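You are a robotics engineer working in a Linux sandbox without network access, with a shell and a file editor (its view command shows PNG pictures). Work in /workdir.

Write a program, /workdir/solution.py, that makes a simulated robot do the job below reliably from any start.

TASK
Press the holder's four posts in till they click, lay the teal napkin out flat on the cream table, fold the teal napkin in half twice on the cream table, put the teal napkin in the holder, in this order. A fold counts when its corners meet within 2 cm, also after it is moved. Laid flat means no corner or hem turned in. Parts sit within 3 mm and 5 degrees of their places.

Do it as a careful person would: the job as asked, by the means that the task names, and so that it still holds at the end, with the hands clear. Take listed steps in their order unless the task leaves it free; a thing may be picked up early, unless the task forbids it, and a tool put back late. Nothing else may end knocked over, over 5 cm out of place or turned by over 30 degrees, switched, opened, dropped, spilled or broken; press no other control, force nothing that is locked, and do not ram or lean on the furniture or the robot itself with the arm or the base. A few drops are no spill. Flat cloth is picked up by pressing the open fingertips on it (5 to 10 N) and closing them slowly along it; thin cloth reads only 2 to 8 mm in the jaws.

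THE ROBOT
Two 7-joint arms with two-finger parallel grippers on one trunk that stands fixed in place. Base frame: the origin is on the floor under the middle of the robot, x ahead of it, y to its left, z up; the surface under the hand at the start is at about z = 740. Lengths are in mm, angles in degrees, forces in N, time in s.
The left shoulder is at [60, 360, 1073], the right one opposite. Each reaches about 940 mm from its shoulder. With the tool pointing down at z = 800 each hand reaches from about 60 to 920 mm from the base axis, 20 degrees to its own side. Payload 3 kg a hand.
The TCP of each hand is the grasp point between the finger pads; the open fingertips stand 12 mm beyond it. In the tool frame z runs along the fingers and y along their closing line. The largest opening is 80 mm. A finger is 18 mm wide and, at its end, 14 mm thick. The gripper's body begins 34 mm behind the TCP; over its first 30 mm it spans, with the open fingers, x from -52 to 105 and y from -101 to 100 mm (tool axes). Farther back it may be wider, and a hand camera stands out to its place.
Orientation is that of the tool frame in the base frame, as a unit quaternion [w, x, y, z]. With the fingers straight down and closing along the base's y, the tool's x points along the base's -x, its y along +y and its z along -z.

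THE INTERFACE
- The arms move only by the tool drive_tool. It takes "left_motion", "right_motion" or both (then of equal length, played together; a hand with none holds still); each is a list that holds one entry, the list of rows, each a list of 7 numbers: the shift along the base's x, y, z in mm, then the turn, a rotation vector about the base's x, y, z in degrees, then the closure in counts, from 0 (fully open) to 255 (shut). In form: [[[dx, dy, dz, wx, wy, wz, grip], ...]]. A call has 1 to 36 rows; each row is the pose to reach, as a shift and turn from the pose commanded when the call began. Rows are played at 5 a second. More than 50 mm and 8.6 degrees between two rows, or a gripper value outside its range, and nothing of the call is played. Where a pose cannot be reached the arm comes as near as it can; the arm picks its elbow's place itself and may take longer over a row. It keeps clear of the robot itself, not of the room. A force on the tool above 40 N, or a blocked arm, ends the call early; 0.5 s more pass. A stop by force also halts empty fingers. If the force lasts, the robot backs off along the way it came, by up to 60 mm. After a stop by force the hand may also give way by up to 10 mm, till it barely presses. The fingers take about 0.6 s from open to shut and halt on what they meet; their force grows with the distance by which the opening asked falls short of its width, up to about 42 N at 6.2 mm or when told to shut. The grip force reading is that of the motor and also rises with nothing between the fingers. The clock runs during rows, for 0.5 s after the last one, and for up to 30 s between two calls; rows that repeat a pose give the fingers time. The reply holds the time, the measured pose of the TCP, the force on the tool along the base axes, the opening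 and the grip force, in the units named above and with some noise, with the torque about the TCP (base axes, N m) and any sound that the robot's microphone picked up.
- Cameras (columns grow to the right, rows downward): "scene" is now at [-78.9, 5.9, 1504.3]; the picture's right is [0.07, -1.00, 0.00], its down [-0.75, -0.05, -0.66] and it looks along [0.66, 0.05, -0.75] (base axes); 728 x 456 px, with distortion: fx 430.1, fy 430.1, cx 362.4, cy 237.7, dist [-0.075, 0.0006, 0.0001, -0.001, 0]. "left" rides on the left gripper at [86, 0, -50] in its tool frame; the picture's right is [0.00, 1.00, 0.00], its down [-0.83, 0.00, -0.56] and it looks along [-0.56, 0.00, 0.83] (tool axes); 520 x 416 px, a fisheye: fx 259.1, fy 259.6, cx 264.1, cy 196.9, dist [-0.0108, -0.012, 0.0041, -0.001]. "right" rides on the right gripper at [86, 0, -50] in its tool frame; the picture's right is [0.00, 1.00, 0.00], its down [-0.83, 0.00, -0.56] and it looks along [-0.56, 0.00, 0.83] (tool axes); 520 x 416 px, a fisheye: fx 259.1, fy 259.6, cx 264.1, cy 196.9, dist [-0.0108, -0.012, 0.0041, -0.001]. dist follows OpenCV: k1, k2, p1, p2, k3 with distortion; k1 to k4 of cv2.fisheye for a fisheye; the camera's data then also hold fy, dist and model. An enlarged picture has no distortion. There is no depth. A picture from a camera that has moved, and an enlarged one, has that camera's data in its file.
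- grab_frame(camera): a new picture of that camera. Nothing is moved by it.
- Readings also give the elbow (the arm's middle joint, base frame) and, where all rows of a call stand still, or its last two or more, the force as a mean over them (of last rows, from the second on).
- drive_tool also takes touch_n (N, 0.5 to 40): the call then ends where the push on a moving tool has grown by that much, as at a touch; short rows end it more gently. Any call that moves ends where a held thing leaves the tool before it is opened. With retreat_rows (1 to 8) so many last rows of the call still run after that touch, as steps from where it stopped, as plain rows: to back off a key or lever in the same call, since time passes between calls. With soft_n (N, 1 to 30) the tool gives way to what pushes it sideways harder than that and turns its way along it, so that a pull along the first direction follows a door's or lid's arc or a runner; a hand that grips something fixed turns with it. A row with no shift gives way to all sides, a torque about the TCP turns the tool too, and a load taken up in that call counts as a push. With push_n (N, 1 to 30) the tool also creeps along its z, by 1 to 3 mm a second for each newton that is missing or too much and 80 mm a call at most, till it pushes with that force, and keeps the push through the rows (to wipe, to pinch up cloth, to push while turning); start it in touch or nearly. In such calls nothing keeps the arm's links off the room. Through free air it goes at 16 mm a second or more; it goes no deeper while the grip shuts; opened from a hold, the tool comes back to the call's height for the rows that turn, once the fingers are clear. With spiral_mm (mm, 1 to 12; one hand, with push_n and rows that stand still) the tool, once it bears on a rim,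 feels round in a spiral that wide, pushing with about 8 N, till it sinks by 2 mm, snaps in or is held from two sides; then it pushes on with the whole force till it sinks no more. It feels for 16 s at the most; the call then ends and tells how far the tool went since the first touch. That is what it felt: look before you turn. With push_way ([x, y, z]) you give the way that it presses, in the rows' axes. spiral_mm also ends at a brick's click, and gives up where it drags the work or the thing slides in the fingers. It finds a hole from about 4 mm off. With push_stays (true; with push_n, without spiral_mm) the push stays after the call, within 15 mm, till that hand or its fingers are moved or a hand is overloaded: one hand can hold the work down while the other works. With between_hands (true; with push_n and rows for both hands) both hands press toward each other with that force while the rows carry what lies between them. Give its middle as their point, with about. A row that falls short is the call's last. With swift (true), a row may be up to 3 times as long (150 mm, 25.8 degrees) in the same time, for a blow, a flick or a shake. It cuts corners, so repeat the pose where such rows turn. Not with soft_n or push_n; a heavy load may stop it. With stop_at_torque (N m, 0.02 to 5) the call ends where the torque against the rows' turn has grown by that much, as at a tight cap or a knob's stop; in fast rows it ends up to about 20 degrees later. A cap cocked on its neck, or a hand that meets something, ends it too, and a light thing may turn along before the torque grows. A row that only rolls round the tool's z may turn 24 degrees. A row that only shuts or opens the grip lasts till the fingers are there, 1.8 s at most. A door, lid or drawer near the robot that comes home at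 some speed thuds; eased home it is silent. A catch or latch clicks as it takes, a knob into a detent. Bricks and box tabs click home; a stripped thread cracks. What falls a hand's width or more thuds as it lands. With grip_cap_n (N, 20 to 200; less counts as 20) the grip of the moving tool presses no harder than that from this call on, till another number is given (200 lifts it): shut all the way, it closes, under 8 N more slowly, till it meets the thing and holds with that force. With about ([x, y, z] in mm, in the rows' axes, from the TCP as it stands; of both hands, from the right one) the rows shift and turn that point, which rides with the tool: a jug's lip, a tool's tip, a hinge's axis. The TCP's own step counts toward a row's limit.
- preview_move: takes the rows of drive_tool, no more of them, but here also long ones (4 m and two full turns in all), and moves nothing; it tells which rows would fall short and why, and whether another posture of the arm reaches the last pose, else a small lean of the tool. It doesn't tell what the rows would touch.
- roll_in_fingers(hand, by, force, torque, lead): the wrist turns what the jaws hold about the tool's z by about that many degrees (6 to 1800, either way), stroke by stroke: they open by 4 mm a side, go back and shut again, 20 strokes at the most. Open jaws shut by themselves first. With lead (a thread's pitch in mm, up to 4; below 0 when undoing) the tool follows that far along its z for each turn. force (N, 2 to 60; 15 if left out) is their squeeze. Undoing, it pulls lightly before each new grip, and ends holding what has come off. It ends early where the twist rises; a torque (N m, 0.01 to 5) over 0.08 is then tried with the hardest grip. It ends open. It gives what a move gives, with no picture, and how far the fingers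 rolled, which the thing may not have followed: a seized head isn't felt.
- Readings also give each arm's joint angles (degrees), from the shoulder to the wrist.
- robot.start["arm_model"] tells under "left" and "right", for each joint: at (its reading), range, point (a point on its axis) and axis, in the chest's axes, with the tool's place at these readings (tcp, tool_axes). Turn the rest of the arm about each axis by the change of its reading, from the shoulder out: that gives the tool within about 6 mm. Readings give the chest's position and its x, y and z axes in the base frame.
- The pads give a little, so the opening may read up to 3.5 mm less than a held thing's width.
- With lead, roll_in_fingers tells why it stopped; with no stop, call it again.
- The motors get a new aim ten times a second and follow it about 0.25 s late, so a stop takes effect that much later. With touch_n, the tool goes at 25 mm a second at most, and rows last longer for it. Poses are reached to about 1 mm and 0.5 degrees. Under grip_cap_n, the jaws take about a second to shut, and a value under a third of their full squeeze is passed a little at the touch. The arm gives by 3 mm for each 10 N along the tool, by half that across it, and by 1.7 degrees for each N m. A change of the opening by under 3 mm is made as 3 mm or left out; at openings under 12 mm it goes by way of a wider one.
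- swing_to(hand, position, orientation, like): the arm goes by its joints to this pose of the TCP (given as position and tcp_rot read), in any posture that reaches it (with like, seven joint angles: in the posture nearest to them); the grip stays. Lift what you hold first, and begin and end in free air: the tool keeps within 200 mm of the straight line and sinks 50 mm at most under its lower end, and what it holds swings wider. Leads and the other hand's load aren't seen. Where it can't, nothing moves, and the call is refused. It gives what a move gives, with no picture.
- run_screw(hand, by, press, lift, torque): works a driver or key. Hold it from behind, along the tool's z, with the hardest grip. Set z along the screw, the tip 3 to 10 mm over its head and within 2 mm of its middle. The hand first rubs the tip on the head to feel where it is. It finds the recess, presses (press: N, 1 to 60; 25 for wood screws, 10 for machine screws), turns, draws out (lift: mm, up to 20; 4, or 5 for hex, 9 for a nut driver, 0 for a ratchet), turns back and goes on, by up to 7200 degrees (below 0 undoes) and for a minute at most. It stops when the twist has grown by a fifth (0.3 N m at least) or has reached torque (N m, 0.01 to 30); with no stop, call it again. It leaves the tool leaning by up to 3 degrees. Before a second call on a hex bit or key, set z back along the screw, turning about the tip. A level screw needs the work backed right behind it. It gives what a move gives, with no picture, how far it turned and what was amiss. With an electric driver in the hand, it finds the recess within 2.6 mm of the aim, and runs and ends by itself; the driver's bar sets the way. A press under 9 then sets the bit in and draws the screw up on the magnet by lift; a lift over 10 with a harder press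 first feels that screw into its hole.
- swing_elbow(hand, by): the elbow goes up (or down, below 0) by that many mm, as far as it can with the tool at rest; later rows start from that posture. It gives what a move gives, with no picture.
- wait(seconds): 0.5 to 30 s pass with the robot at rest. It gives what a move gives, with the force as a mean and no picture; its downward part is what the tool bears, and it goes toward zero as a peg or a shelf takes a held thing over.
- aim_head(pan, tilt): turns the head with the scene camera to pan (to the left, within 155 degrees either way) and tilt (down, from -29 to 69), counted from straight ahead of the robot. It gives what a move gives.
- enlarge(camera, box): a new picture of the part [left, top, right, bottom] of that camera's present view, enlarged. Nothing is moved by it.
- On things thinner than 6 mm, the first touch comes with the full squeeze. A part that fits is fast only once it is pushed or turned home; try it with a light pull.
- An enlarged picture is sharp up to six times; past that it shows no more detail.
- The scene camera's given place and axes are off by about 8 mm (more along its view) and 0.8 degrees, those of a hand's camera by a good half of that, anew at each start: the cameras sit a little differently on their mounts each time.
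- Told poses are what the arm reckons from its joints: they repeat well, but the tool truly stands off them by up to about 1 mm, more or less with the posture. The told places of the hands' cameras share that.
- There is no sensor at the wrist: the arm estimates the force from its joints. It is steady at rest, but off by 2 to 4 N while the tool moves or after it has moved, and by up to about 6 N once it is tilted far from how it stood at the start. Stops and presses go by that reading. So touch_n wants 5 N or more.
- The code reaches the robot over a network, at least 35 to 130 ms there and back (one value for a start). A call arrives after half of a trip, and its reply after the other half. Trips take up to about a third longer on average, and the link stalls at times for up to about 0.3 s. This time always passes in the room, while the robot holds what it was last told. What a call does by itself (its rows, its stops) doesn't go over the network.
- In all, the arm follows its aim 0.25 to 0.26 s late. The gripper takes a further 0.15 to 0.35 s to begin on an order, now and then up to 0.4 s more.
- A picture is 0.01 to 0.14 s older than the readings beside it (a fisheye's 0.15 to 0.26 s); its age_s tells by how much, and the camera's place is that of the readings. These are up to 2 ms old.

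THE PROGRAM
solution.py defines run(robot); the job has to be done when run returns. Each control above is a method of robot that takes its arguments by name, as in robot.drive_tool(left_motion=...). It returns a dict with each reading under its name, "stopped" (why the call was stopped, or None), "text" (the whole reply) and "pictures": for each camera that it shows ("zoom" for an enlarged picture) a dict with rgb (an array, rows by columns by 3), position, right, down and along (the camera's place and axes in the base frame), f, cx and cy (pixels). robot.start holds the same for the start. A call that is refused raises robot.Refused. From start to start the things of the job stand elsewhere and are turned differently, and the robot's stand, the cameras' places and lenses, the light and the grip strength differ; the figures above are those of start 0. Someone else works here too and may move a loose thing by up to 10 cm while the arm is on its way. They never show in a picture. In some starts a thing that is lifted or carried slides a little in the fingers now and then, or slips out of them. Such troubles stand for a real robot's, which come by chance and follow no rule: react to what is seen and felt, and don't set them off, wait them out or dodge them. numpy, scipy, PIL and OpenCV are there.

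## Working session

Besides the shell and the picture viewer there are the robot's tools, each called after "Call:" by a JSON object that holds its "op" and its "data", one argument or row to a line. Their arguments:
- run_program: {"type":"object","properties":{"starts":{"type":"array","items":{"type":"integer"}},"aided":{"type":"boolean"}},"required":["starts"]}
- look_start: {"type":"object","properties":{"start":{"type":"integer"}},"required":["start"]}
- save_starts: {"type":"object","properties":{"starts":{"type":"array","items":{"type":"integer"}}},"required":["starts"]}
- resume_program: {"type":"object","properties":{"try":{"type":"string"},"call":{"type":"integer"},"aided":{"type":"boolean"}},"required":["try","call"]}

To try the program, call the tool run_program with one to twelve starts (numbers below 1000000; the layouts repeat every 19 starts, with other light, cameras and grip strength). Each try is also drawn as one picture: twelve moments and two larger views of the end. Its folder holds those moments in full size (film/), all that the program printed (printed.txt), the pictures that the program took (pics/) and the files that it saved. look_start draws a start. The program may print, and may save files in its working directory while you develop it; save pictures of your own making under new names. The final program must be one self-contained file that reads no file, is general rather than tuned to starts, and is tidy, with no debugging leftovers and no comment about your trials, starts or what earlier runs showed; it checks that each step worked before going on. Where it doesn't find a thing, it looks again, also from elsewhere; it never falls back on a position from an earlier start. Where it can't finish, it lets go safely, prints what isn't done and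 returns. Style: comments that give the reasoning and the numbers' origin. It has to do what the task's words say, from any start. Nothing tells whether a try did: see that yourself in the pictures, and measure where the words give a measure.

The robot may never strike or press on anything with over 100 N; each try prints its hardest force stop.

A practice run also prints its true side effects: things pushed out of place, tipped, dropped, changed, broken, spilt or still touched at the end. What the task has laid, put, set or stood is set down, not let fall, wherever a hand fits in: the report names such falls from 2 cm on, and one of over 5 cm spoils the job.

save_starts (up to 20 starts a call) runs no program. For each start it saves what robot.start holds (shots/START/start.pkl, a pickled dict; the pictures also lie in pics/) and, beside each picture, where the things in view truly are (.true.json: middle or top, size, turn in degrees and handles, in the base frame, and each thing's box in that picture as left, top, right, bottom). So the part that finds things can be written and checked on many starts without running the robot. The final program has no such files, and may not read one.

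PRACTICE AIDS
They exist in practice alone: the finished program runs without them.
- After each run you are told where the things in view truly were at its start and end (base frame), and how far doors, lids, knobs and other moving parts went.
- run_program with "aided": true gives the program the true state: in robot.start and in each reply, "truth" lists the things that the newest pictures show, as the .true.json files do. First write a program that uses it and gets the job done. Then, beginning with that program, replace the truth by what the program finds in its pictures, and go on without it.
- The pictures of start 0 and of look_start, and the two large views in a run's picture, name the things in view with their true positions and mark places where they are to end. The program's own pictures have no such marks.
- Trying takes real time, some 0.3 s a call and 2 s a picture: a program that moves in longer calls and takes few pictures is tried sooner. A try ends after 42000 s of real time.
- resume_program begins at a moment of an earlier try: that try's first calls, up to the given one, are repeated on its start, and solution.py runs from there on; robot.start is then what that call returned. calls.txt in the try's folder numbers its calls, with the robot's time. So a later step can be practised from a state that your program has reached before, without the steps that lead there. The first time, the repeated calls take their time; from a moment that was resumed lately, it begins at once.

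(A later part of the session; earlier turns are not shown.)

```bash
cd /workdir && cat > /tmp/e2.py <<'EOF'
import sys; sys.path.insert(0,'/tmp')
from ed import *
between(F,'class Pinch:','class Hold:','''class Pinch:
    """Where open jaws come down on the cloth, and the angle across which they close, give or take `slack`.

    The hand shifts by `sweep` as they close; at half the jaws' width one finger stands still and the other rakes.
    If that one is on the bare table, `step` is the thickness of the cloth under the first.
    """

    def __init__(self, place, angle, jaws=PINCH_JAWS, sweep=(0.0, 0.0), slack=0, push=PINCH_PUSH, step=0.0,
                 tilts=(0, 6, -6, 12, -15, 22, -28)):
        self.place, self.angle, self.jaws, self.slack, self.push = np.array(place), angle, jaws, slack, push
        self.sweep, self.step, self.tilts = np.array(sweep), step, tilts

    def roll(self, opening):
        """The lean that keeps both fingertips down at that opening."""
        return math.degrees(self.step / (max(opening, 12.0) + FINGER[1])) * unit(self.sweep)


def hem_pinch(corner, inward, along):
    """Rakes a single corner along its hem, so that no more than a short foot is left beyond the fingers."""
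    return Pinch(corner + HEM_INSET * inward + (PINCH_JAWS / 2 + HEM_FOOT) * along, angle_of(inward),
                 sweep=PINCH_JAWS / 2 * along)


def edge_pinch(corner, inward, along, layers):
    """Pushes the edge of several layers up against a finger that pins them; a pinch on top would take only one."""
    jaws = EDGE_JAWS[layers]
    return Pinch(corner + (jaws / 2 - 6) * inward + EDGE_INSET * along, angle_of(along), jaws, jaws / 2 * inward,
                 push=15.0, step=0.67 * layers, tilts=(10, 5, 0, -5))


''')
sub(F,'''HOLDING = 0.9''','''HEM_INSET, HEM_FOOT = 4.0, 11.0     # a hem is held so far in from it, with so much beyond the outer finger
EDGE_INSET = 12.0           # an edge is held so far in from its ends
EDGE_JAWS = {2: 52.0, 4: 66.0}      # by the number of layers; a shorter span would not buckle
HOLDING = 0.9''')
between(F,'''    @staticmethod
    def footprint''','    def stances','''    @staticmethod
    def apart(poses):
        """Whether the hands' bodies keep 8 mm between them."""
        body = np.vstack([np.reshape(np.meshgrid(*map(np.linspace, low, high, (4, 9, 3))), (3, -1)).T
                          for low, high in HAND_BOXES])
        return all(np.linalg.norm(own - np.clip(own, low, high), axis=1).min() > 8
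                   for own in ((one.p + body @ one.rot.T - other.p) @ other.rot for one, other in itertools.permutations(poses, 2))
                   for low, high in HAND_BOXES)

''')
sub(F,'''                             and (wrist_bend(hand, pose) > 20 or not pinch.push)), None)''','''                             and wrist_bend(hand, pose) > 24), None)''')
sub(F,'''way = self.apart(poses.values()) and''','''way = self.apart(list(poses.values())) and''')
between(F,'    def work_jaws(','    def carry(','''    def work_jaws(self, opening, shifts, rows, push=0.0):
        """Takes the jaws evenly to an opening while each hand of {hand: shift} shifts level, with that push if any."""
        def row(hand, pose, t):
            pinch, start = self.pinches[hand], self.rig.opening[hand]
            gap = start + t * (opening - start)
            return Pose(pose.p + at(t * shifts[hand], 0), pose.yaw, pose.lean + pinch.roll(min(gap, start)) - pinch.roll(start)), gap

        self.rig.play({h: [row(h, pose, t) for t in [*np.linspace(0, 1, rows + 1)[1:], 1, 1]]
                       for h, pose in self.poses(shifts).items()}, **(dict(push_n=push, push_way=STRAIGHT_DOWN) if push else {}))

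    def pinch(self, poses, jaws=None):
        """From above, presses the fingers on the cloth, closes them and lifts a little; True if all hold."""
        pinches = {hand: self.pinches[hand] for hand in poses}
        push = max(pinch.push for pinch in pinches.values())
        self.descend({h: Pose(pose.p + 10 * UP, pose.yaw, pose.lean + pinches[h].roll(pinches[h].jaws))
                      for h, pose in poses.items()}, jaws)
        self.press(push, poses)
        off = [(self.rig.pose(h).p - poses[h].p) for h in poses]; f = [self.rig.force(h)[2] for h in poses]  # DEV
        self.work_jaws(0.0, {h: pinch.sweep for h, pinch in pinches.items()}, 10, push)
        self.rig.go({h: Pose(self.rig.pose(h).p + 20 * UP, pose.yaw, pose.lean) for h, pose in poses.items()}, speed=60)
        log("  pinch", *poses.values(), "off", *off, "F", np.array(f), "w", [self.rig.width(h) for h in poses], "t", self.rig.now["time_s"])  # DEV
        return all(map(self.holds, poses))

''')
between(F,'    def let_go(','    def heap_aside(','''    def rise(self):
        self.shift(40 * UP, speed=70)
        self.rig.go({h: pose.at_height(max(pose.p[2], TRAVEL_Z + 55)) for h, pose in self.poses().items()})

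    def let_go(self):
        """Undoes the pinches and rises."""
        self.set_down()
        self.work_jaws(max(pinch.jaws for pinch in self.pinches.values()),
                       {h: -pinch.sweep for h, pinch in self.pinches.items()}, 8)
        self.rise()

    def iron_out(self):
        """From 30 mm up, lays a held hem down and draws its corners out under the outer fingers.

        The hands come down inward, so the feet beyond the fingers trail and cannot tuck under.
        """
        line = left_of(heading(Hold(self.poses()).angle))
        self.rig.go({h: Pose(at(pose.p[:2] - SIDE[h] * 12 * line, TOUCH_Z + 6), pose.yaw, pose.lean)
                     for h, pose in self.poses().items()}, speed=40)
        self.press(4.0, HANDS)
        probe(self, "down")  # DEV
        jaws = PINCH_JAWS + HEM_FOOT + 3
        self.work_jaws(jaws, {h: SIDE[h] * (12 + jaws / 2) * line for h in HANDS}, 10, 4.0)
        self.rise()

''')
sub(C,'''    def open_spot(''','''    def is_bare(self, place):
        """Whether a place is on the table, 10 mm off its edges, the holder and the block."""
        def depth(size, pose):
            return cv2.pointPolygonTest(placed(rectangle(*size), pose).astype(np.float32), tuple(map(float, place[:2])), True)

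        return min(depth(TABLE_SIZE, self.table), -depth(BLOCK_SIZE, self.block), -depth((HOLDER_SIDE,) * 2, self.holder)) > 10

    def open_spot(''')
between(G,'    def hem_pinches(','    def moves(','')
sub(G,'''                    moves.append((worth + 3, self.hem_pinches(left, right, -way * heading(angle)), 0, way))''','''                    rakes = {hand: hem_pinch(tip.place, -way * heading(angle), -SIDE[hand] * heading(angle + 90))
                             for hand, tip in zip(HANDS, (left, right))}
                    moves.append((worth + 3, rakes, 0, way))''')
between(G,'    # -- folding --',None,'''    # -- folding --

    def take_edge(self, outline, facing, pinch_at, route):
        """Takes up the edge that faces about that way by its ends, and lifts it along a route; True if both hands hold."""
        hands, inward = self.hands, -outline.side(facing)[0]
        along = {hand: -SIDE[hand] * left_of(inward) for hand in HANDS}
        corners = {hand: min(outline.tips, key=lambda tip: tip.place @ (inward + along[hand])).place for hand in HANDS}
        pinches = {hand: pinch_at(corners[hand], inward, along[hand]) for hand in HANDS}
        poses = hands.plan(pinches, route)
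        sights = poses and self.sight(outline, pinches, poses)
        if not sights:
            log("  no edge", poses, {h: hands.stances(h, p) for h, p in pinches.items()})  # DEV
            return False
        for hand, (view, shift) in sights.items():
            found = find_corner(view, self.room.cream[hand], corners[hand] + shift, inward, along[hand], 22.0)
            poses[hand] = poses[hand].moved(at(shift if found is None else found[0] - corners[hand], 0))
            log("  end", hand, shift, found and found[0] - corners[hand], found and near_truth(self.rig, found[0], inward, along[hand]))  # DEV
        held = hands.pinch(poses)
        probe(hands, "held")  # DEV
        if held and hands.carry(route(Hold(hands.poses()))[:5], 160, rest=3):
            return True
        hands.let_go()
        return False

    def fold_way(self, hold, hem, angle, hang, foot):
        """The way that lifts a cloth, lays its lower half down from `hem` on, and comes back over that in an arc.

        The cloth hangs `hang` deep from the fingertips, which end `foot` short of the hem.
        """
        ahead, crease = heading(angle), (hang + foot) / 2
        for lead in (125, 100, 75, 50):
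            start = hem - lead * ahead
            if all(self.room.is_bare(start + 15 * ahead + side * (hold.gap / 2 + 30) * left_of(ahead)) for side in (1, -1)):
                break
        # The arc keeps inside the one that would draw the upper half taut and drag the lower one.
        arc = [crease * np.array([1, 0]) + (crease - foot - slack) * heading(turn)
               for turn, slack in ((102, 28), (119, 28), (135, 24), (151, 12), (164, 10))]
        marks = [(-lead, hang + 10), (15, hang - 55), (crease + 8, hang - crease - 12), *arc, (foot + 1, 26)]
        return (hold.lift_way(start, TOUCH_Z + hang + 35, angle)
                + [hold.poses(hem + s * ahead, TOUCH_Z + z + 4, angle) for s, z in marks])

    def fold_over(self, hem, angle, hang, foot, half):
        """Folds the hanging cloth, `half` wide to each side, and stops 30 mm up; True if the hands still hold.

        On the way back the left hand's camera sees where the lower half has come to lie, and the way is set by that.
        """
        hands, hold = self.hands, Hold(self.hands.poses())
        for part, speed in ((slice(5, -3), 140), (slice(-3, -2), 110)):
            if not hands.carry(self.fold_way(hold, hem, angle, hang, foot)[part], speed, rest=2):
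                return False
            view, across = self.room.look("left"), heading(angle - 90)
            found = find_corner(view, self.room.cream["left"], hem - half * across, heading(angle), across, 50.0, 1.6 * half)
            keep(self.room, "arc", view, "left"); log("  lying", found and (found[0] + half * found[1] - hem, round(wrap(angle_of(found[1]) + 90 - angle), 1), near_truth(self.rig, found[0], heading(angle), across)))  # DEV
            if found is not None:
                angle += np.clip(wrap(angle_of(found[1]) + 90 - angle), -8, 8)
                hem = found[0] + half * heading(angle - 90)
        return hands.carry(self.fold_way(hold, hem, angle, hang, foot)[-2:], 70)

    def fold_first(self, outline):
        """Lays the strip aslant: the hands can't stand behind each other as close as the second fold would need."""
        hands, hem = self.hands, self.spot - NAPKIN / 4 * heading(SLANT)
        size = NAPKIN - HEM_INSET, HEM_INSET + 3

        def route(hold):    # the left hand's camera has to be on the side of the lower hem
            return abs(hold.yaws["left"]) < 45 and self.fold_way(hold, hem, SLANT, *size)

        if self.take_edge(outline, 180, hem_pinch, route):
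            hands.draw_taut(Hold(hands.poses()).gap + 40, 3.0)
            if self.fold_over(hem, SLANT, *size, NAPKIN / 2):
                return hands.iron_out()
            hands.let_go()

    def fold_second(self, outline):
        """The corners come together under the left hand, at the edge nearest to the robot."""
        hands, hem = self.hands, np.array([self.spot[0] - 85, PACKET_Y])
        size = NAPKIN - EDGE_LOOP[2], EDGE_LOOP[2]
        if self.take_edge(outline, outline.box[2] + 180, functools.partial(edge_pinch, layers=2),
                          lambda hold: self.fold_way(hold, hem, 0, *size)):
            probe(hands, "hang")  # DEV
            if self.fold_over(hem, 0, *size, Hold(hands.poses()).gap / 2 + EDGE_INSET):
                hands.shift(-16 * UP, speed=40)
                hands.press(3.0, HANDS)
                probe(hands, "down")  # DEV
            hands.let_go()

    def strip_misfit(self, outline):
        """About how far the corners are from meeting: each half sticks out by half of it."""
        return max(abs(outline.length - 367), 2 * abs(outline.width - 187), 400 * (0.955 - outline.fill))

    def square_misfit(self, outline):
        return max(2 * abs(outline.length - 190), 2 * abs(outline.width - 183), 400 * (0.955 - outline.fill))

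    # -- into the holder --

    def fetch_holder(self):
        """Slides the holder to where both hands reach it, to the right of the folded napkin."""
        room = self.room
        room.slide_holder(np.array([620.0, -150.0, 90 * round(room.holder[2] / 90)]), 12.0, 6.0)

    def load(self, outline):
        """Lays the folded napkin down between the posts, crease first, going toward the robot."""
        hands, holder = self.hands, self.room.holder
        angle, hang = wrap(holder[2], 90), NAPKIN / 2 - EDGE_LOOP[4]
        # The crease passes 15 mm over the posts; at the end the hands' bodies are just over them.
        marks = ((95, hang + 70), (100, hang + 8), (60, hang - 15), (10, 75), (-30, 34), (EDGE_LOOP[4] - NAPKIN / 4, 19))

        def route(hold):
            lay = [hold.poses(holder[:2] + s * heading(angle), HOLDER_Z + TIP + z, angle) for s, z in marks]
            high = HOLDER_Z + TIP + marks[0][1]
            over = hold.lift_way(holder[:2] + marks[0][0] * heading(angle), high, angle)
            return [poses and {h: pose.at_height(high) for h, pose in poses.items()} for poses in over] + lay[1:]

        if self.take_edge(outline, 180, functools.partial(edge_pinch, layers=4), route):
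            probe(hands, "hang")  # DEV
            hands.carry(route(Hold(hands.poses()))[5:], 70)
            probe(hands, "down")  # DEV
            hands.let_go()

    def is_loaded(self, outline):
        own = (outline.points - self.room.holder[:2]) @ np.array([heading(self.room.holder[2]), heading(self.room.holder[2] + 90)]).T
        return np.abs(own).max() < 125 and outline.length < 205 and outline.width > 145 and outline.fill > 0.88

    def halve(self, outline, fold, misfit):
        """Makes a fold and checks it; returns the folded napkin's outline, or None if it has come out wrong."""
        area = outline.area
        for _ in range(3):
            fold(outline)
            probe(self.hands, "after")  # DEV
            outline = self.see(fold.__name__)
            if outline.area < 0.92 * area:     # else it has not been got hold of
                break
        log(" misfit", round(misfit(outline)))  # DEV
        return outline if misfit(outline) < PASSABLE else None

    def put_in_holder(self):
        """True once the folded napkin is seen to lie between the posts."""
        for _ in range(3):
            self.fetch_holder()
            outline = self.see("fetched")
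            if self.square_misfit(outline) > ASKEW:
                break
            self.load(outline)
            probe(self.hands, "after")  # DEV
            if self.is_loaded(self.see("loaded", HOLDER_Z + 6)):
                return True
        return False

    def run(self):
        """Where a step has failed its check, it all begins again with laying the napkin flat."""
        for _ in range(5):
            self.clear_lane()
            outline = self.halve(self.lay_flat(), self.fold_first, self.strip_misfit)
            outline = outline and self.halve(outline, self.fold_second, self.square_misfit)
            if outline and self.put_in_holder():
                return
        raise Trouble("the napkin is not folded and in the holder")
''')
sub(G,'''FOLD_HANG = 170.0       # how deep a half hangs under the fingertips, less what is in the jaws
''','''EDGE_LOOP = {2: 28.0, 4: 42.0}      # how much of an edge of so many layers is in the jaws
SLANT = -60.0           # the way in which the first fold is laid; both arms still reach round it
PACKET_Y = 130.0        # where the second fold is laid, so that the holder fits in beside it
''')
sub(G,'''        self.rim = 0.0      # how much of the pale line shows along the last crease
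''','')
sub(G,'''    def clear_lane(self):''','''    @property
    def spot(self):
        """Where the napkin is folded: at 655 mm both wrists are well bent, if the far wall leaves room."""
        return np.array([min(655.0, self.room.table[0] + 70), self.room.lane - 5])

    def clear_lane(self):''')
sub(G,'np.array([np.clip(room.holder[0], self.near + 150, 660),\n                                    room.table[1] - TABLE_SIZE[1] / 2 + 142, 90 * round(room.holder[2] / 90)])','np.array([self.spot[0] + 85, room.table[1] - TABLE_SIZE[1] / 2 + 142,\n                                    90 * round(room.holder[2] / 90)])')
sub(A,'import itertools','import functools\nimport itertools')
open('/workdir/src/zdev.py','a').write('''def near_truth(rig,place,ahead,across):
    C=corners(rig)
    if C is None: return ''
    return [(k,round((c[:2]-place)@ahead),round((c[:2]-place)@across)) for k,c in enumerate(C) if dist(c[:2],place)<45 and c[2]<770]
def probe(H,tag):
    rig=H.rig
    if 'truth' not in rig.now: return
    for h in H.pinches: keep(H.room,tag,rig.look(h),h)
    C=corners(rig)
    if C is None: return
    hold=Hold(H.poses()); F=np.array([at(heading(hold.angle),0),at(heading(hold.angle+90),0),UP]); h=next(iter(H.pinches))
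    log('  @'+tag,round(hold.gap),[rig.width(h) for h in H.pinches],[(F@(c-rig.pose(h).p)).round().astype(int).tolist() for c in C])
''')
EOF
python3 /tmp/e2.py && cat > src/z40.py <<'EOF'
def run(robot):
    room=Room(robot); restore(room); room.in_block=[1,2,3]; n=Napkin(room); o=n.see('s0')
    n.fold_first(o); probe(n.hands,'after'); o=n.see('f1'); log('misfit',n.strip_misfit(o))
    if o.width<230:
        n.fold_second(o); probe(n.hands,'after'); o=n.see('f2'); log('misfit',n.square_misfit(o))
        if o.length<240: n.put_in_holder()
EOF
python3 src/build.py z40.py state=055_start11 && cat > /tmp/t21.py <<'EOF'
import sys; sys.path.insert(0,'/tmp')
from off import *
import functools
for run,lane,tx,hy in(('055_start11',86,772,-333),('055_start0',133,720,-283),('055_start5',74,620,-333),('055_start2',133,572,-283),('055_start7',183,572,-235)):
    R=room_for(run); R.seated={0,1,2,3}; R.lane=lane; n=m.Napkin(R); R.holder=np.array([n.spot[0]+85,hy,0.]); H=n.hands
    def edge(c,inward,f,half,route):
        al={h:-m.SIDE[h]*m.left_of(inward) for h in m.HANDS}
        return H.plan({h:f(c-half*al[h],inward,al[h]) for h in m.HANDS},route)
    hem=n.spot-93*m.heading(-60)
    for x in (420,460,500): print(run,'f1',x,edge(np.array([x,lane]),m.heading(0),m.hem_pinch,186,lambda hold:abs(hold.yaws['left'])<45 and n.fold_way(hold,hem,-60,368,7)))
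    hem=np.array([n.spot[0]-85,130])
    for dx in (-25,0,25): print('f2',edge(n.spot+[dx,0]-186*m.heading(30),m.heading(30),functools.partial(m.edge_pinch,layers=2),91,lambda hold:n.fold_way(hold,hem,0,344,28)))
    R.holder=np.array([620.,-150,0])
    class O: pass
    def te(outline,facing,f,route):
        for dx in(-30,0): print('ld',edge(hem+[dx,0],m.heading(0),f,91,route))
    n.take_edge=te; n.load(None)
EOF
python3 /tmp/t21.py
```

```text
2370 lines
055_start11 f1 420 {'left': <[424.  239.  752.9] yaw 0 lean [-6. -0.]>, 'right': <[424. -67. 752.] yaw 180 lean [-0.  0.]>}
055_start11 f1 460 {'left': <[464.  239.  752.9] yaw 0 lean [-6. -0.]>, 'right': <[464. -67. 752.] yaw 180 lean [-0.  0.]>}
055_start11 f1 500 {'left': <[504.  239.  752.9] yaw 0 lean [-6. -0.]>, 'right': <[504. -67. 752.] yaw 180 lean [-0.  0.]>}
f2 {'left': <[446.7  66.4 752. ] yaw -60 lean [ 0. -0.]>, 'right': <[525.7 -70.4 753.4] yaw 120 lean [-5.   8.7]>}
f2 {'left': <[471.7  66.4 752. ] yaw -60 lean [ 0. -0.]>, 'right': <[550.7 -70.4 753.4] yaw 120 lean [-5.   8.7]>}
f2 {'left': <[496.7  66.4 752. ] yaw -60 lean [ 0. -0.]>, 'right': <[575.7 -70.4 753.4] yaw 120 lean [-5.   8.7]>}
ld None
ld None
055_start0 f1 420 {'left': <[424.  286.  753.9] yaw 0 lean [-15.  -0.]>, 'right': <[424. -20. 752.] yaw 180 lean [-0.  0.]>}
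055_start0 f1 460 {'left': <[464.  286.  752.9] yaw 0 lean [-6. -0.]>, 'right': <[464. -20. 752.] yaw 180 lean [-0.  0.]>}
055_start0 f1 500 {'left': <[504.  286.  752.9] yaw 0 lean [-6. -0.]>, 'right': <[504. -20. 752.] yaw 180 lean [-0.  0.]>}
f2 {'left': <[446.7 113.4 752.7] yaw -60 lean [-2.5  4.3]>, 'right': <[525.7 -23.4 753.4] yaw 120 lean [-5.   8.7]>}
f2 {'left': <[471.7 113.4 752. ] yaw -60 lean [ 0. -0.]>, 'right': <[550.7 -23.4 753.4] yaw 120 lean [-5.   8.7]>}
f2 {'left': <[496.7 113.4 752. ] yaw -60 lean [ 0. -0.]>, 'right': <[575.7 -23.4 753.4] yaw 120 lean [-5.   8.7]>}
ld None
ld None
055_start5 f1 420 {'left': <[424.  227.  752.9] yaw 0 lean [-6. -0.]>, 'right': <[424.  -79.  752.9] yaw 180 lean [-6.  0.]>}
055_start5 f1 460 {'left': <[464.  227.  752.9] yaw 0 lean [-6. -0.]>, 'right': <[464. -79. 752.] yaw 180 lean [-0.  0.]>}
055_start5 f1 500 {'left': <[504.  227.  752.9] yaw 0 lean [-6. -0.]>, 'right': <[504. -79. 752.] yaw 180 lean [-0.  0.]>}
f2 {'left': <[446.7  54.4 752. ] yaw -60 lean [ 0. -0.]>, 'right': <[525.7 -82.4 753.4] yaw 120 lean [-5.   8.7]>}
f2 {'left': <[471.7  54.4 752. ] yaw -60 lean [ 0. -0.]>, 'right': <[550.7 -82.4 753.4] yaw 120 lean [-5.   8.7]>}
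f2 {'left': <[496.7  54.4 752.7] yaw -60 lean [ 2.5 -4.3]>, 'right': <[575.7 -82.4 753.4] yaw 120 lean [-5.   8.7]>}
ld None
ld None
055_start2 f1 420 None
055_start2 f1 460 None
055_start2 f1 500 None
f2 {'left': <[433.7 113.4 752.7] yaw -60 lean [-2.5  4.3]>, 'right': <[512.7 -23.4 753.4] yaw 120 lean [-5.   8.7]>}
f2 {'left': <[458.7 113.4 752. ] yaw -60 lean [ 0. -0.]>, 'right': <[537.7 -23.4 753.4] yaw 120 lean [-5.   8.7]>}
f2 {'left': <[483.7 113.4 752. ] yaw -60 lean [ 0. -0.]>, 'right': <[562.7 -23.4 753.4] yaw 120 lean [-5.   8.7]>}
ld None
ld None
055_start7 f1 420 None
055_start7 f1 460 None
055_start7 f1 500 None
f2 {'left': <[433.7 163.4 752.7] yaw -60 lean [-2.5  4.3]>, 'right': <[512.7  26.6 753.4] yaw 120 lean [-5.   8.7]>}
f2 {'left': <[458.7 163.4 752.7] yaw -60 lean [-2.5  4.3]>, 'right': <[537.7  26.6 753.4] yaw 120 lean [-5.   8.7]>}
f2 {'left': <[483.7 163.4 752. ] yaw -60 lean [ 0. -0.]>, 'right': <[562.7  26.6 753.4] yaw 120 lean [-5.   8.7]>}
ld None
ld None
```

```bash
cd /workdir && cat > /tmp/t22.py <<'EOF'
import sys; sys.path.insert(0,'/tmp')
from off import *
import functools
R=room_for('055_start2'); R.seated={0,1,2,3}; R.lane=133; n=m.Napkin(R); H=n.hands; R.holder=np.array([727.,-283,0])
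def show(c,inward,f,half,route):
    al={h:-m.SIDE[h]*m.left_of(inward) for h in m.HANDS}; P={h:f(c-half*al[h],inward,al[h]) for h in m.HANDS}
    S={h:H.stances(h,p) for h,p in P.items()}; print(S)
    for l in S['left'][:2]:
      for r in S['right'][:2]:
        poses={'left':l[1],'right':r[1]}
        if not H.apart(list(poses.values())): continue
        w=route(m.Hold(poses)); print(poses)
        for s in w or []: print('  ',s and [(p,R.clear(h,p,0.),round(R.wall_gap(p)),round(R.leeway(p,0))) for h,p in s.items()])
        return
hem=n.spot-93*m.heading(-60)
show(np.array([460,133]),m.heading(0),m.hem_pinch,186,lambda hold:n.fold_way(hold,hem,-60,368,7))
R.holder=np.array([620.,-150,0]); n.take_edge=lambda o,fa,f,route: show(np.array([560,130]),m.heading(0),f,91,route); n.load(None)
EOF
python3 /tmp/t22.py | sed 's/  */ /g; s/np.True_/T/g;s/np.False_/F/g' | cut -c1-220
```

```text
{'left': [(7.037971024956776, <[464. 286. 752.9] yaw 0 lean [-6. -0.]>), (22.962028975043225, <[464. 286. 752.9] yaw -180 lean [-6. -0.]>)], 'right': [(4.008343399398998, <[464. -20. 752.] yaw 0 lean [0. 0.]>), (13.99165
{'left': <[464. 286. 752.9] yaw 0 lean [-6. -0.]>, 'right': <[464. -20. 752.] yaw 0 lean [0. 0.]>}
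 [(<[464. 286. 952.] yaw 0 lean [0. 0.]>, T, 178, 213), (<[464. -20. 952.] yaw 0 lean [0. 0.]>, T, 304, 248)]
 [(<[ 520.8 326.7 1002.8] yaw -15 lean [0. 0.]>, T, 130, 248), (<[ 441.7 31.2 1002.8] yaw -15 lean [0. 0.]>, T, 348, 322)]
 [(<[ 575. 357.4 1053.5] yaw -30 lean [0. 0.]>, T, 100, 292), (<[ 422. 92.4 1053.5] yaw -30 lean [0. 0.]>, T, 365, 392)]
 [(<[ 623.9 379. 1104.2] yaw -45 lean [0. 0.]>, T, 86, 341), (<[ 407.6 162.7 1104.2] yaw -45 lean [0. 0.]>, T, 303, 409)]
 None
 None
 None
 [(<[825.8 115.7 924.5] yaw -60 lean [ 8. -13.9]>, F, -11, 253), (<[560.7 -37.3 924.5] yaw -60 lean [ 8. -13.9]>, T, 254, 190)]
 [(<[805.9 150.1 905.2] yaw -60 lean [0. 0.]>, T, 4, 256), (<[540.9 -2.9 905.2] yaw -60 lean [0. 0.]>, T, 269, 199)]
 [(<[784.8 186.7 889.4] yaw -60 lean [0. 0.]>, T, 25, 247), (<[519.8 33.7 889.4] yaw -60 lean [0. 0.]>, T, 290, 221)]
 [(<[766.4 218.5 866.7] yaw -60 lean [0. 0.]>, T, 43, 205), (<[501.4 65.5 866.7] yaw -60 lean [0. 0.]>, T, 308, 231)]
 None
 None
 None
{'left': [(17.401153536789074, <[587. 209. 753.4] yaw -90 lean [ 0. -10.]>)], 'right': []}
```

```bash
cd /workdir && cat > /tmp/e3.py <<'EOF'
import sys; sys.path.insert(0,'/tmp')
from ed import *
sub(G,'self.room.table[0] + 70)','self.room.table[0] + 55)')
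sub(G,'PACKET_Y = 130.0 ','PACKET_Y = 140.0 ')
between(G,'    def fetch_holder(','    def load(','''    def fetch_holder(self, outline):
        """Slides the holder to where both hands reach it, as close to the napkin as the right hand's camera allows."""
        room = self.room
        room.slide_holder(np.array([590.0, outline.points[:, 1].min() - 240, 90 * round(room.holder[2] / 90)]), 10.0, 6.0)

''')
sub(G,'''    def put_in_holder(self):''','''    def put_in_holder(self, outline):''')
sub(G,'''            self.fetch_holder()
''','''            self.fetch_holder(outline)
''')
sub(G,'''            if self.is_loaded(self.see("loaded", HOLDER_Z + 6)):
                return True
''','''            outline = self.see("loaded", HOLDER_Z + 6)
            if self.is_loaded(outline):
                return True
''')
sub(G,'self.put_in_holder():','self.put_in_holder(outline):')
sub('/workdir/src/z40.py','put_in_holder()','put_in_holder(o)')
sub('/tmp/t21.py','[620.,-150,0]','[590.,-193,0]'); sub('/tmp/t21.py','-85,130','-85,140')
EOF
python3 /tmp/e3.py; python3 src/build.py z40.py state=055_start11; python3 /tmp/t21.py | grep -v f2 | sed 's/  */ /g'
```

```text
2371 lines
055_start11 f1 420 {'left': <[424. 239. 752.9] yaw 0 lean [-6. -0.]>, 'right': <[424. -67. 752.] yaw 180 lean [-0. 0.]>}
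055_start11 f1 460 {'left': <[464. 239. 752.9] yaw 0 lean [-6. -0.]>, 'right': <[464. -67. 752.] yaw 180 lean [-0. 0.]>}
055_start11 f1 500 {'left': <[504. 239. 752.9] yaw 0 lean [-6. -0.]>, 'right': <[504. -67. 752.] yaw 180 lean [-0. 0.]>}
ld None
ld None
055_start0 f1 420 {'left': <[424. 286. 753.9] yaw 0 lean [-15. -0.]>, 'right': <[424. -20. 752.] yaw 180 lean [-0. 0.]>}
055_start0 f1 460 {'left': <[464. 286. 752.9] yaw 0 lean [-6. -0.]>, 'right': <[464. -20. 752.] yaw 180 lean [-0. 0.]>}
055_start0 f1 500 {'left': <[504. 286. 752.9] yaw 0 lean [-6. -0.]>, 'right': <[504. -20. 752.] yaw 180 lean [-0. 0.]>}
ld None
ld None
055_start5 f1 420 {'left': <[424. 227. 752.9] yaw 0 lean [-6. -0.]>, 'right': <[424. -79. 752.9] yaw 180 lean [-6. 0.]>}
055_start5 f1 460 {'left': <[464. 227. 752.9] yaw 0 lean [-6. -0.]>, 'right': <[464. -79. 752.] yaw 180 lean [-0. 0.]>}
055_start5 f1 500 {'left': <[504. 227. 752.9] yaw 0 lean [-6. -0.]>, 'right': <[504. -79. 752.] yaw 180 lean [-0. 0.]>}
ld None
ld None
055_start2 f1 420 {'left': <[424. 286. 753.9] yaw 0 lean [-15. -0.]>, 'right': <[424. -20. 752.] yaw 180 lean [-0. 0.]>}
055_start2 f1 460 {'left': <[464. 286. 752.9] yaw 0 lean [-6. -0.]>, 'right': <[464. -20. 752.] yaw 180 lean [-0. 0.]>}
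055_start2 f1 500 {'left': <[504. 286. 752.9] yaw 0 lean [-6. -0.]>, 'right': <[504. -20. 752.] yaw 180 lean [-0. 0.]>}
ld None
ld None
055_start7 f1 420 None
055_start7 f1 460 None
055_start7 f1 500 None
ld None
ld None
```

```bash
cd /workdir && cat >> /tmp/t22.py <<'EOF'
R.holder=np.array([590.,-193,0]); n.take_edge=lambda o,fa,f,route: show(np.array([560,140]),m.heading(0),f,91,route); n.load(None)
R=room_for('055_start7'); R.seated={0,1,2,3}; R.lane=183; n=m.Napkin(R); H=n.hands; R.holder=np.array([712.,-235,0]); hem=n.spot-93*m.heading(-60)
for yr in (180,):
    hold=m.Hold({'left':m.Pose((464,336,752),0),'right':m.Pose((464,30,752),yr)}); print([H.stances(h,m.hem_pinch(np.array([460,183+m.SIDE[h]*186]),m.heading(0),m.heading(-90*m.SIDE[h]))) for h in m.HANDS])
    for s in n.fold_way(hold,hem,-60,368,7): print('  ',s and [(p,R.clear(h,p,0.),round(R.wall_gap(p)),round(R.leeway(p,0))) for h,p in s.items()])
EOF
python3 /tmp/t22.py | sed 's/  */ /g; s/np.True_/T/g;s/np.False_/F/g' | cut -c1-220 | tail -n +18
```

```text
{'left': [(17.50212253575505, <[587. 219. 753.4] yaw -90 lean [ 0. -10.]>), (20.49787746424495, <[587. 219. 753.4] yaw 90 lean [ 0. 10.]>)], 'right': [(15.137998968777039, <[587. 61. 753.4] yaw 90 lean [ 0. 10.]>)]}
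{'left': <[587. 219. 753.4] yaw -90 lean [ 0. -10.]>, 'right': <[587. 61. 753.4] yaw 90 lean [ 0. 10.]>}
 [(<[587. 219. 984.] yaw -90 lean [ 0. -10.]>, T, 220, 261), (<[587. 61. 984.] yaw 90 lean [ 0. 10.]>, T, 229, 186)]
 [(<[611.5 135.8 984. ] yaw -90 lean [ 0. -10.]>, T, 204, 251), (<[611.5 -22.2 984. ] yaw 90 lean [ 0. 10.]>, T, 204, 163)]
 [(<[636. 52.5 984. ] yaw -90 lean [ 0. -10.]>, T, 180, 198), (<[ 636. -105.5 984. ] yaw 90 lean [ 0. 10.]>, T, 180, 165)]
 [(<[660.5 -30.8 984. ] yaw -90 lean [ 0. -10.]>, T, 156, 172), (<[ 660.5 -188.8 984. ] yaw 90 lean [ 0. 10.]>, T, 111, 161)]
 [(<[ 685. -114. 984.] yaw -90 lean [ 0. -10.]>, T, 131, 174), (<[ 685. -272. 984.] yaw 90 lean [ 0. 10.]>, T, 27, 174)]
 [(<[ 690. -114. 922.] yaw -90 lean [ 0. -10.]>, T, 126, 119), (<[ 690. -272. 922.] yaw 90 lean [ 0. 10.]>, T, 27, 119)]
 [(<[ 650. -114. 899.] yaw -90 lean [ 0. -10.]>, T, 166, 91), (<[ 650. -272. 899.] yaw 90 lean [ 0. 10.]>, T, 27, 91)]
 [(<[ 600. -114. 845.] yaw -90 lean [ 0. -10.]>, T, 216, 36), (<[ 600. -272. 845.] yaw 90 lean [ 0. 10.]>, T, 27, 36)]
 [(<[ 560. -114. 804.] yaw -90 lean [ 0. -10.]>, T, 256, 18), (<[ 560. -272. 804.] yaw 90 lean [ 0. 10.]>, T, 27, 18)]
 [(<[ 539. -114. 789.] yaw -90 lean [ 0. -10.]>, F, 277, 3), (<[ 539. -272. 789.] yaw 90 lean [ 0. 10.]>, F, 27, 3)]
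[[(6.339971415912326, <[464. 336. 752.9] yaw 0 lean [-6. -0.]>), (23.660028584087677, <[464. 336. 752.9] yaw -180 lean [-6. -0.]>)], [(4.398985163572798, <[464. 30. 752.] yaw 0 lean [0. 0.]>), (13.601014836427204, <[464.
 [(<[464. 336. 952.] yaw 0 lean [0. 0.]>, T, 176, 235), (<[464. 30. 952.] yaw 180 lean [0. 0.]>, T, 306, 242)]
 [(<[ 517.1 376.7 1002.8] yaw -15 lean [0. 0.]>, T, 128, 254), (<[ 437.9 81.2 1002.8] yaw 165 lean [0. 0.]>, T, 350, 311)]
 [(<[ 567.5 407.4 1053.5] yaw -30 lean [0. 0.]>, T, 98, 292), (<[ 414.5 142.4 1053.5] yaw 150 lean [0. 0.]>, T, 363, 380)]
 [(<[ 612.7 429. 1104.2] yaw -45 lean [0. 0.]>, T, 84, 339), (<[ 396.3 212.7 1104.2] yaw 135 lean [0. 0.]>, T, 301, 428)]
 [(<[ 650.5 443.3 1155. ] yaw -60 lean [-4. 6.9]>, T, 67, 389), (<[ 385.5 290.3 1155. ] yaw 120 lean [-4. 6.9]>, T, 242, 440)]
 [(<[ 650.5 443.3 1134. ] yaw -60 lean [-4. 6.9]>, T, 67, 368), (<[ 385.5 290.3 1134. ] yaw 120 lean [-4. 6.9]>, T, 242, 422)]
 [(<[ 720.5 322. 1069. ] yaw -60 lean [0. 0.]>, T, 89, 341), (<[ 455.5 169. 1069. ] yaw 120 lean [0. 0.]>, T, 354, 393)]
 [(<[810.8 165.7 924.5] yaw -60 lean [0. 0.]>, F, -1, 242), (<[545.7 12.7 924.5] yaw 120 lean [0. 0.]>, T, 264, 174)]
 [(<[790.9 200.1 905.2] yaw -60 lean [0. 0.]>, T, 19, 258), (<[525.9 47.1 905.2] yaw 120 lean [0. 0.]>, T, 284, 181)]
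 [(<[769.8 236.7 889.4] yaw -60 lean [0. 0.]>, T, 40, 228), (<[504.8 83.7 889.4] yaw 120 lean [0. 0.]>, T, 305, 190)]
 [(<[751.4 268.5 866.7] yaw -60 lean [0. 0.]>, T, 58, 187), (<[486.4 115.5 866.7] yaw 120 lean [0. 0.]>, T, 323, 191)]
 [(<[733.1 300.3 837.7] yaw -60 lean [0. 0.]>, T, 76, 142), (<[468.1 147.3 837.7] yaw 120 lean [0. 0.]>, T, 341, 198)]
 [(<[724.8 314.6 803. ] yaw -60 lean [0. 0.]>, T, 85, 104), (<[459.8 161.6 803. ] yaw 120 lean [0. 0.]>, T, 350, 194)]
 [(<[717. 328.1 782. ] yaw -60 lean [0. 0.]>, T, 93, 78), (<[452. 175.1 782. ] yaw 120 lean [0. 0.]>, T, 353, 201)]
```

```bash
cd /workdir && sed -i 's/self.room.table\[0\] + 55)/self.room.table[0] + 48)/; s/(-30, 34), (EDGE_LOOP\[4\] - NAPKIN \/ 4, 19))/(-30, 36), (EDGE_LOOP[4] - NAPKIN \/ 4, 22))/' src/g_napkin.py && python3 src/build.py z40.py state=055_start11; python3 /tmp/t21.py | grep -c None
```

```text
2371 lines
2
```

Call:
{"op": "resume_program", "data": {
  "try": "055_start11",
  "call": 211,
  "aided": true
}}

```text
start 11: the program ran to its end; ended at 570 s after 159 calls; force stops 1, the hardest at 59 N; side effects: none; picture: runs/080_start11/film.png
truly, at the start (base frame, mm): napkin holder middle [669.0, -214.0, 749.0], turned -94.0 degrees; beech post middle [608.0, 372.0, 778.0], turned -101.0 degrees; beech post middle [657.0, 362.0, 778.0], turned -101.0 degrees; beech post middle [706.0, 352.0, 778.0], turned -101.0 degrees; beech post middle [755.0, 342.0, 778.0], turned -101.0 degrees; teal napkin middle [649.0, 181.0, 763.0], its own corners [[565.0, 176.0, 741.0], [666.0, 65.0, 741.0], [644.0, 150.0, 794.0], [603.0, 307.0, 741.0]], 20% lying open; cream table top [770.0, 20.0, 740.0], turned -90.0 degrees; holder top [669.0, -214.0, 758.0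], turned -94.0 degrees; drilled block middle [682.0, 357.0, 749.0], turned -101.0 degrees
truly, at the end (base frame, mm): napkin holder middle [610.0, -202.0, 749.0], turned -82.0 degrees; beech post middle [608.0, 373.0, 778.0], turned -101.0 degrees; beech post middle [657.0, 363.0, 778.0], turned -101.0 degrees; beech post middle [706.0, 354.0, 778.0], turned -99.0 degrees; beech post middle [592.0, -81.0, 779.0], turned -110.0 degrees; teal napkin middle [625.0, 140.0, 745.0], its own corners [[502.0, 211.0, 750.0], [549.0, 246.0, 741.0], [580.0, 234.0, 745.0], [587.0, 201.0, 742.0]], 32% lying open; cream table top [770.0, 20.0, 740.0], turned -90.0 degrees; holder top [610.0, -202.0, 758.0], turned -82.0 degrees
truly, parts that move: drink can ring pull turns from 0 (shut) to 100 (open) degrees: -0 at the start, -0 to -0 on the way, -0 at the end
```

```bash
cd /workdir; src/lg.sh runs/080_start11 1,70 260; tail -5 runs/080_start11/printed.txt
```

```text
SEE s0 [665. 76. 0.] 379 363 fill 0.937 cell 0.73 area 129 C 3 | open 0.97 top 755 hems 369 370 364 352 diag 525 504 z [742 752 741 741] t 350
 shift left [-4.5 3. ] 0.97
 shift right [-3. 0.] 0.96
 end left [-4.5 3. ] [-9.4 12.8] [(1, 2, 4)]
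 end right [-3. 0.] [-6.4 -4. ] [(2, 3, 1)]
 pinch <[476.7 233.8 752.9] yaw 0 lean [-6. -0.]> <[477. -75.2 752. ] yaw 180> off [0.1 0.1 1.5] [0.9 0.8 2.1] F [9.5 7.4] w [1.8, 2] t 370
 @held 266 [1.8, 2] [[365, 59, -30], [-2, 14, -20], [-2, -268, -28], [360, -306, -30]]
 taut 265 288 [-2. 2.2] [-2.1 1.6]
 lying (([18.2, 12.8]), -6.4, [(0, 12, 7)])
 lying (([-0.7, -2.3]), (0.2), [(0, 12, 4)])
 @down 264 [1.8, 2] [[0, 44, -15], [-2, 15, -14], [-5, -278, -15], [12, -317, -15]]
 @after 346 [58, 57.5] [[-1, 2, -204], [1, 11, -195], [-10, -357, -204], [11, -365, -204]]
SEE f1 [670. 95. 26.] 385 181 fill 0.893 cell 0 area 62 C 1 | open 0.49 top 764 hems 13 368 22 367 diag 359 376 z [741 750 741 741] t 403
misfit 24.799538015346158
 shift left [-4.5 0. ] 0.94
 shift right [-3. -0.] 0.82
 end left [-4.4 -0.3] [-12.9 -1.4] [(2, 7, -2), (3, -2, 18)]
 end right [-3.1 0.3] [-2.8 -5.1] []
 stop: row 12 (right hand): the force on the tool passed its limit at 59 N (the readings are from after th {'left': <[499.7 101.3 753.8] yaw -65 lean [3.2 1.1]>, 'right': <[572.8 -41.1 755.1] yaw 115 lean [-1.7 9.9]>}
 pinch <[475. 92.6 752. ] yaw -64> <[551.9 -50.5 753.4] yaw 116 lean [-4.3 9. ]> off [ 0.5 -0.6 1.4] [0.6 1. 1.4] F [12.7 16.5] w [2.2, 2.8] t 418.9
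 @held 161 [2.2, 2.8] [[314, -12, -32], [317, -4, -23], [0, 19, 11], [-2, -14, -13]]
 @hang 160 [2.2, 2.5] [[-30, -9, -357], [-8, 33, -329], [0, 20, 12], [-2, -12, -12]]
 lying None
 lying None
 @down 159 [2.2, 2.5] [[-98, -2, -8], [-52, 32, -18], [0, 19, 11], [-1, -13, -13]]
 @after 159 [52, 51.5] [[-74, 3, -195], [-27, 38, -204], [4, 26, -200], [11, -7, -203]]
SEE f2 [624. 143. -6.] 228 211 fill 0.85 cell 0 area 41 C 0 | open 0.32 top 768 hems 59 33 34 86 diag 81 59 z [750 741 745 742] t 449
misfit 75.96270751953125
 slide: holder [ 656.6 -333.2 -2. ] goal [ 590. -202.5 0. ] [([658, -333, 749], 0, -92)] t 449
 grip right <[ 659.8 -213.2 792. ] yaw 13> w 14 t 462.6
 slid <[ 660.8 -212.2 792. ] yaw 13> <[590. -81.5 792. ] yaw 15> [ 0.2 -2.3 1.3] [0.16, -0.18, -0.04]
 slide: holder [ 611.9 -202.3 9.7] goal [ 590. -202.5 0. ] [([612, -203, 749], 0, -80)] t 472.7
 grip right <[590.6 -85.1 792. ] yaw 32> w 14 t 485.3
 slid <[591.6 -83.1 792. ] yaw 32> <[590. -81.5 792. ] yaw 23> [ 1.4 -2.2 0.4] [0.15, -0.12, 0.37]
 slide: holder [ 610.8 -201.3 9.1] goal [ 590. -202.5 0. ] [([611, -202, 749], 0, -81)] t 493.2
 grip right <[591.4 -83.5 792. ] yaw 32> w 14 t 501.9
 slid <[591.6 -81.8 792. ] yaw 32> <[590. -81.5 792. ] yaw 23> [ 2.3 -0.9 0. ] [-0.03, -0.09, 0.45]
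 slide: holder [ 611. -201.9 9.1] goal [ 590. -202.5 0. ] [([612, -202, 749], 0, -81)] t 509.8
 grip right <[591.7 -83.9 792. ] yaw 32> w 14 t 521.3
 slid <[591.9 -82.4 792. ] yaw 32> <[590. -81.5 792. ] yaw 23> [ 2.9 -1.2 1.4] [0.16, -0.11, 0.2]
 slide: holder [ 610.4 -201.5 8.7] goal [ 590. -202.5 0. ] [([611, -202, 749], 0, -81)] t 528.7
 grip right <[591.6 -83.7 792. ] yaw 32> w 14 t 542.9
 slid <[592.1 -81.9 792. ] yaw 32> <[590. -81.5 792. ] yaw 23> [ 2.1 -2.7 1.5] [0.15, -0.15, 0.31]
 slide: holder [ 609.4 -200.7 8.2] goal [ 590. -202.5 0. ] [([609, -201, 749], 0, -82)] t 550.8
 grip right <[590.8 -82.9 792. ] yaw 32> w 14 t 562.5
 slid <[592.1 -80.9 792. ] yaw 32> <[590. -81.5 792. ] yaw 24> [ 1.7 -1. 1.8] [-0.01, -0.02, 0.33]
SEE fetched [624. 143. -6.] 228 211 fill 0.852 cell 0 area 41 C 0 | open 0.32 top 768 hems 59 33 34 86 diag 81 59 z [750 741 745 742] t 570
```

```bash
cd /workdir && python3 /tmp/seq.py 080_start11 hover,held,hang,arc,down,after 6 0.7; cp v/a.png v/b.png; python3 /tmp/top.py 3 420 080_start11:0..2; grep -n "59 N" -B1 -A3 runs/080_start11/calls.txt | cut -c1-600
```

```text
(no output)
```

View /workdir/v/b.png

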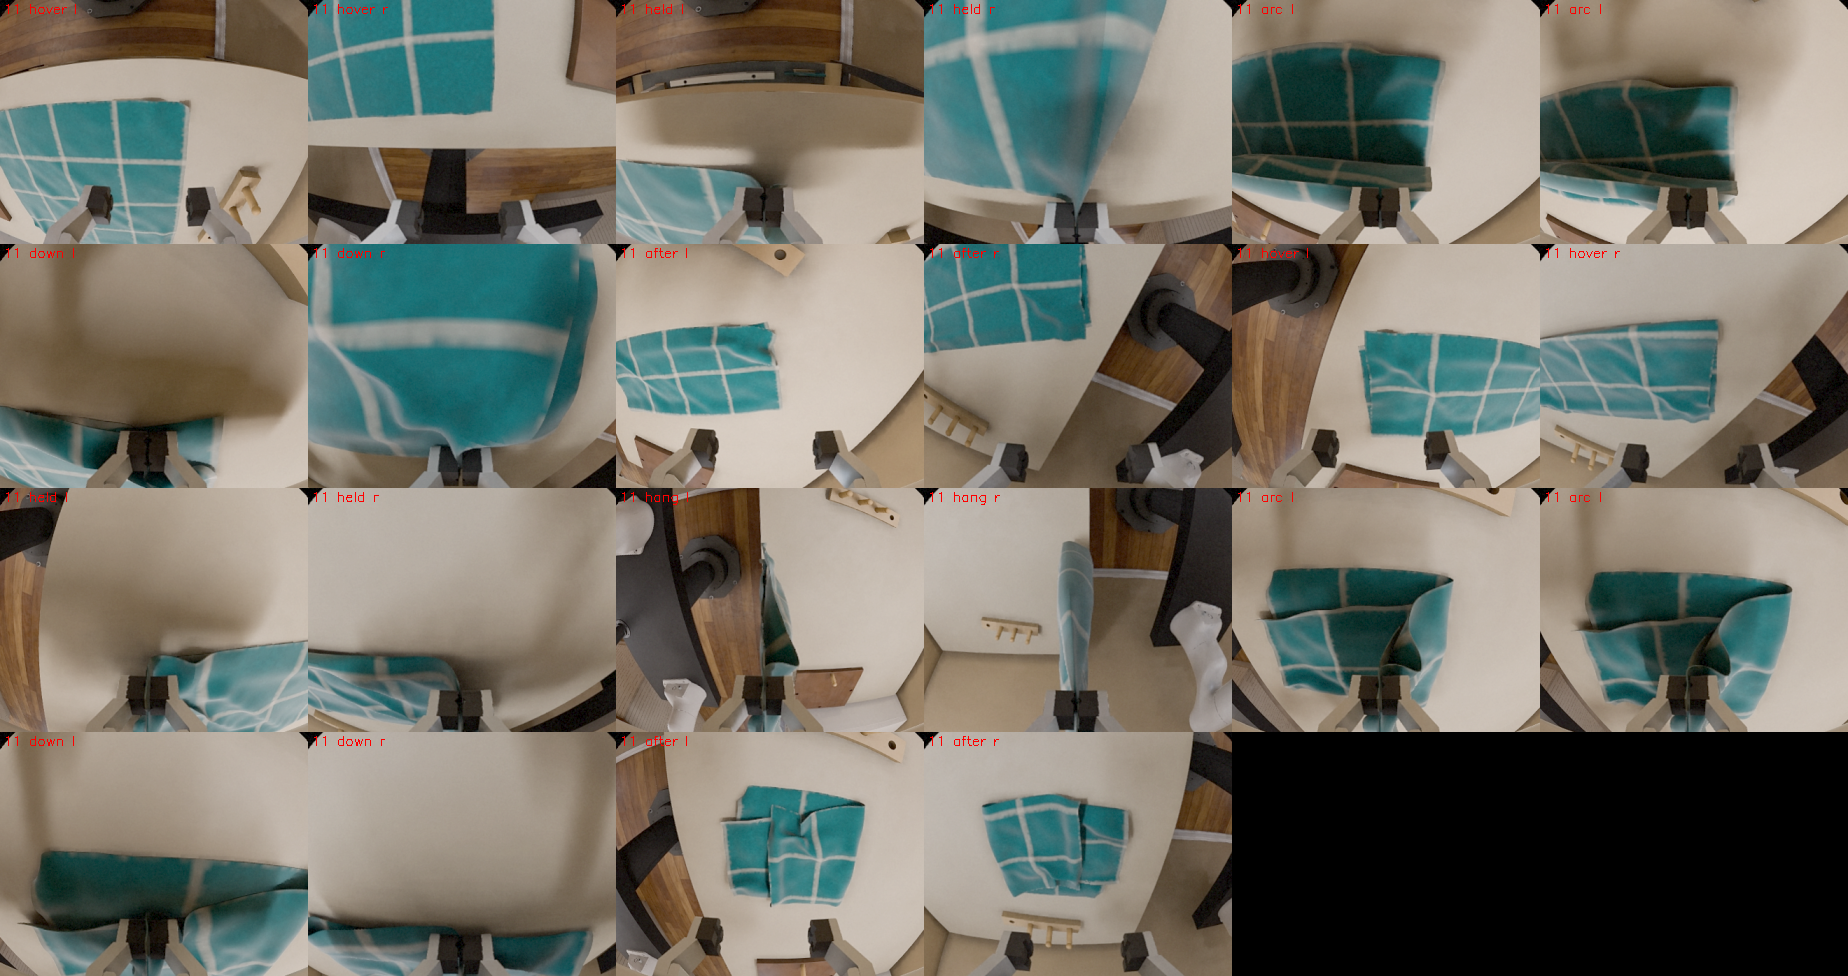

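View /workdir/v/a.png

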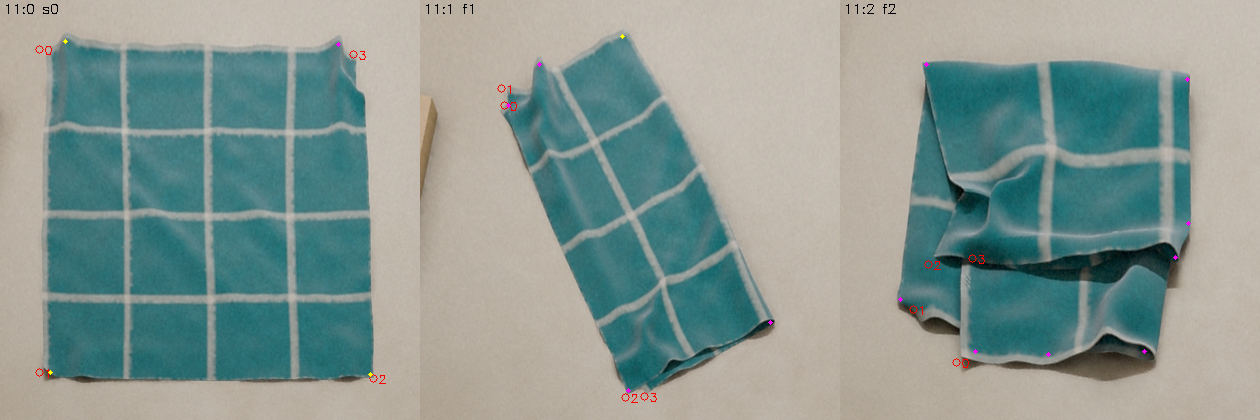

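```bash
cd /workdir && grep -n "limit" runs/080_start11/calls.txt | cut -c1-400; tail -3 runs/080_start11/calls.txt | cut -c1-300; grep -h "passed its limit" runs/0[67]*/log.txt | cut -c1-330 | sed 's/  */ /g; s/(the readings are from after th[e]*//; s/the force on the tool passed its limit//'
```

```text
368 570.3 s swing_to
369 570.3 s grab_frame
370 570.4 s enlarge
 stop: stopped in row 3 (left hand):  at 40 N  {'left': <[494.4 240.9 753.6] yaw -2 lean [-0.1 -1.7]>, 'right': <[488.7 -12. 753.9] yaw -2 lean [0.2 1.3]>}
 stop: stopped in row 8 (left hand):  at 60 N  {'left': <[496.8 225.7 753.6] yaw -1 lean [-0. -2.6]>, 'right': <[491.5 3.4 753.9] yaw -2 lean [0. 2.3]>}
 stop: stopped in row 4 (right hand):  at 54 N  {'left': <[462.9 169.4 754.2] yaw -91 lean [2.6 0.1]>, 'right': <[440.8 12.3 753.5] yaw 90 lean [2.8 9.2]>}
```

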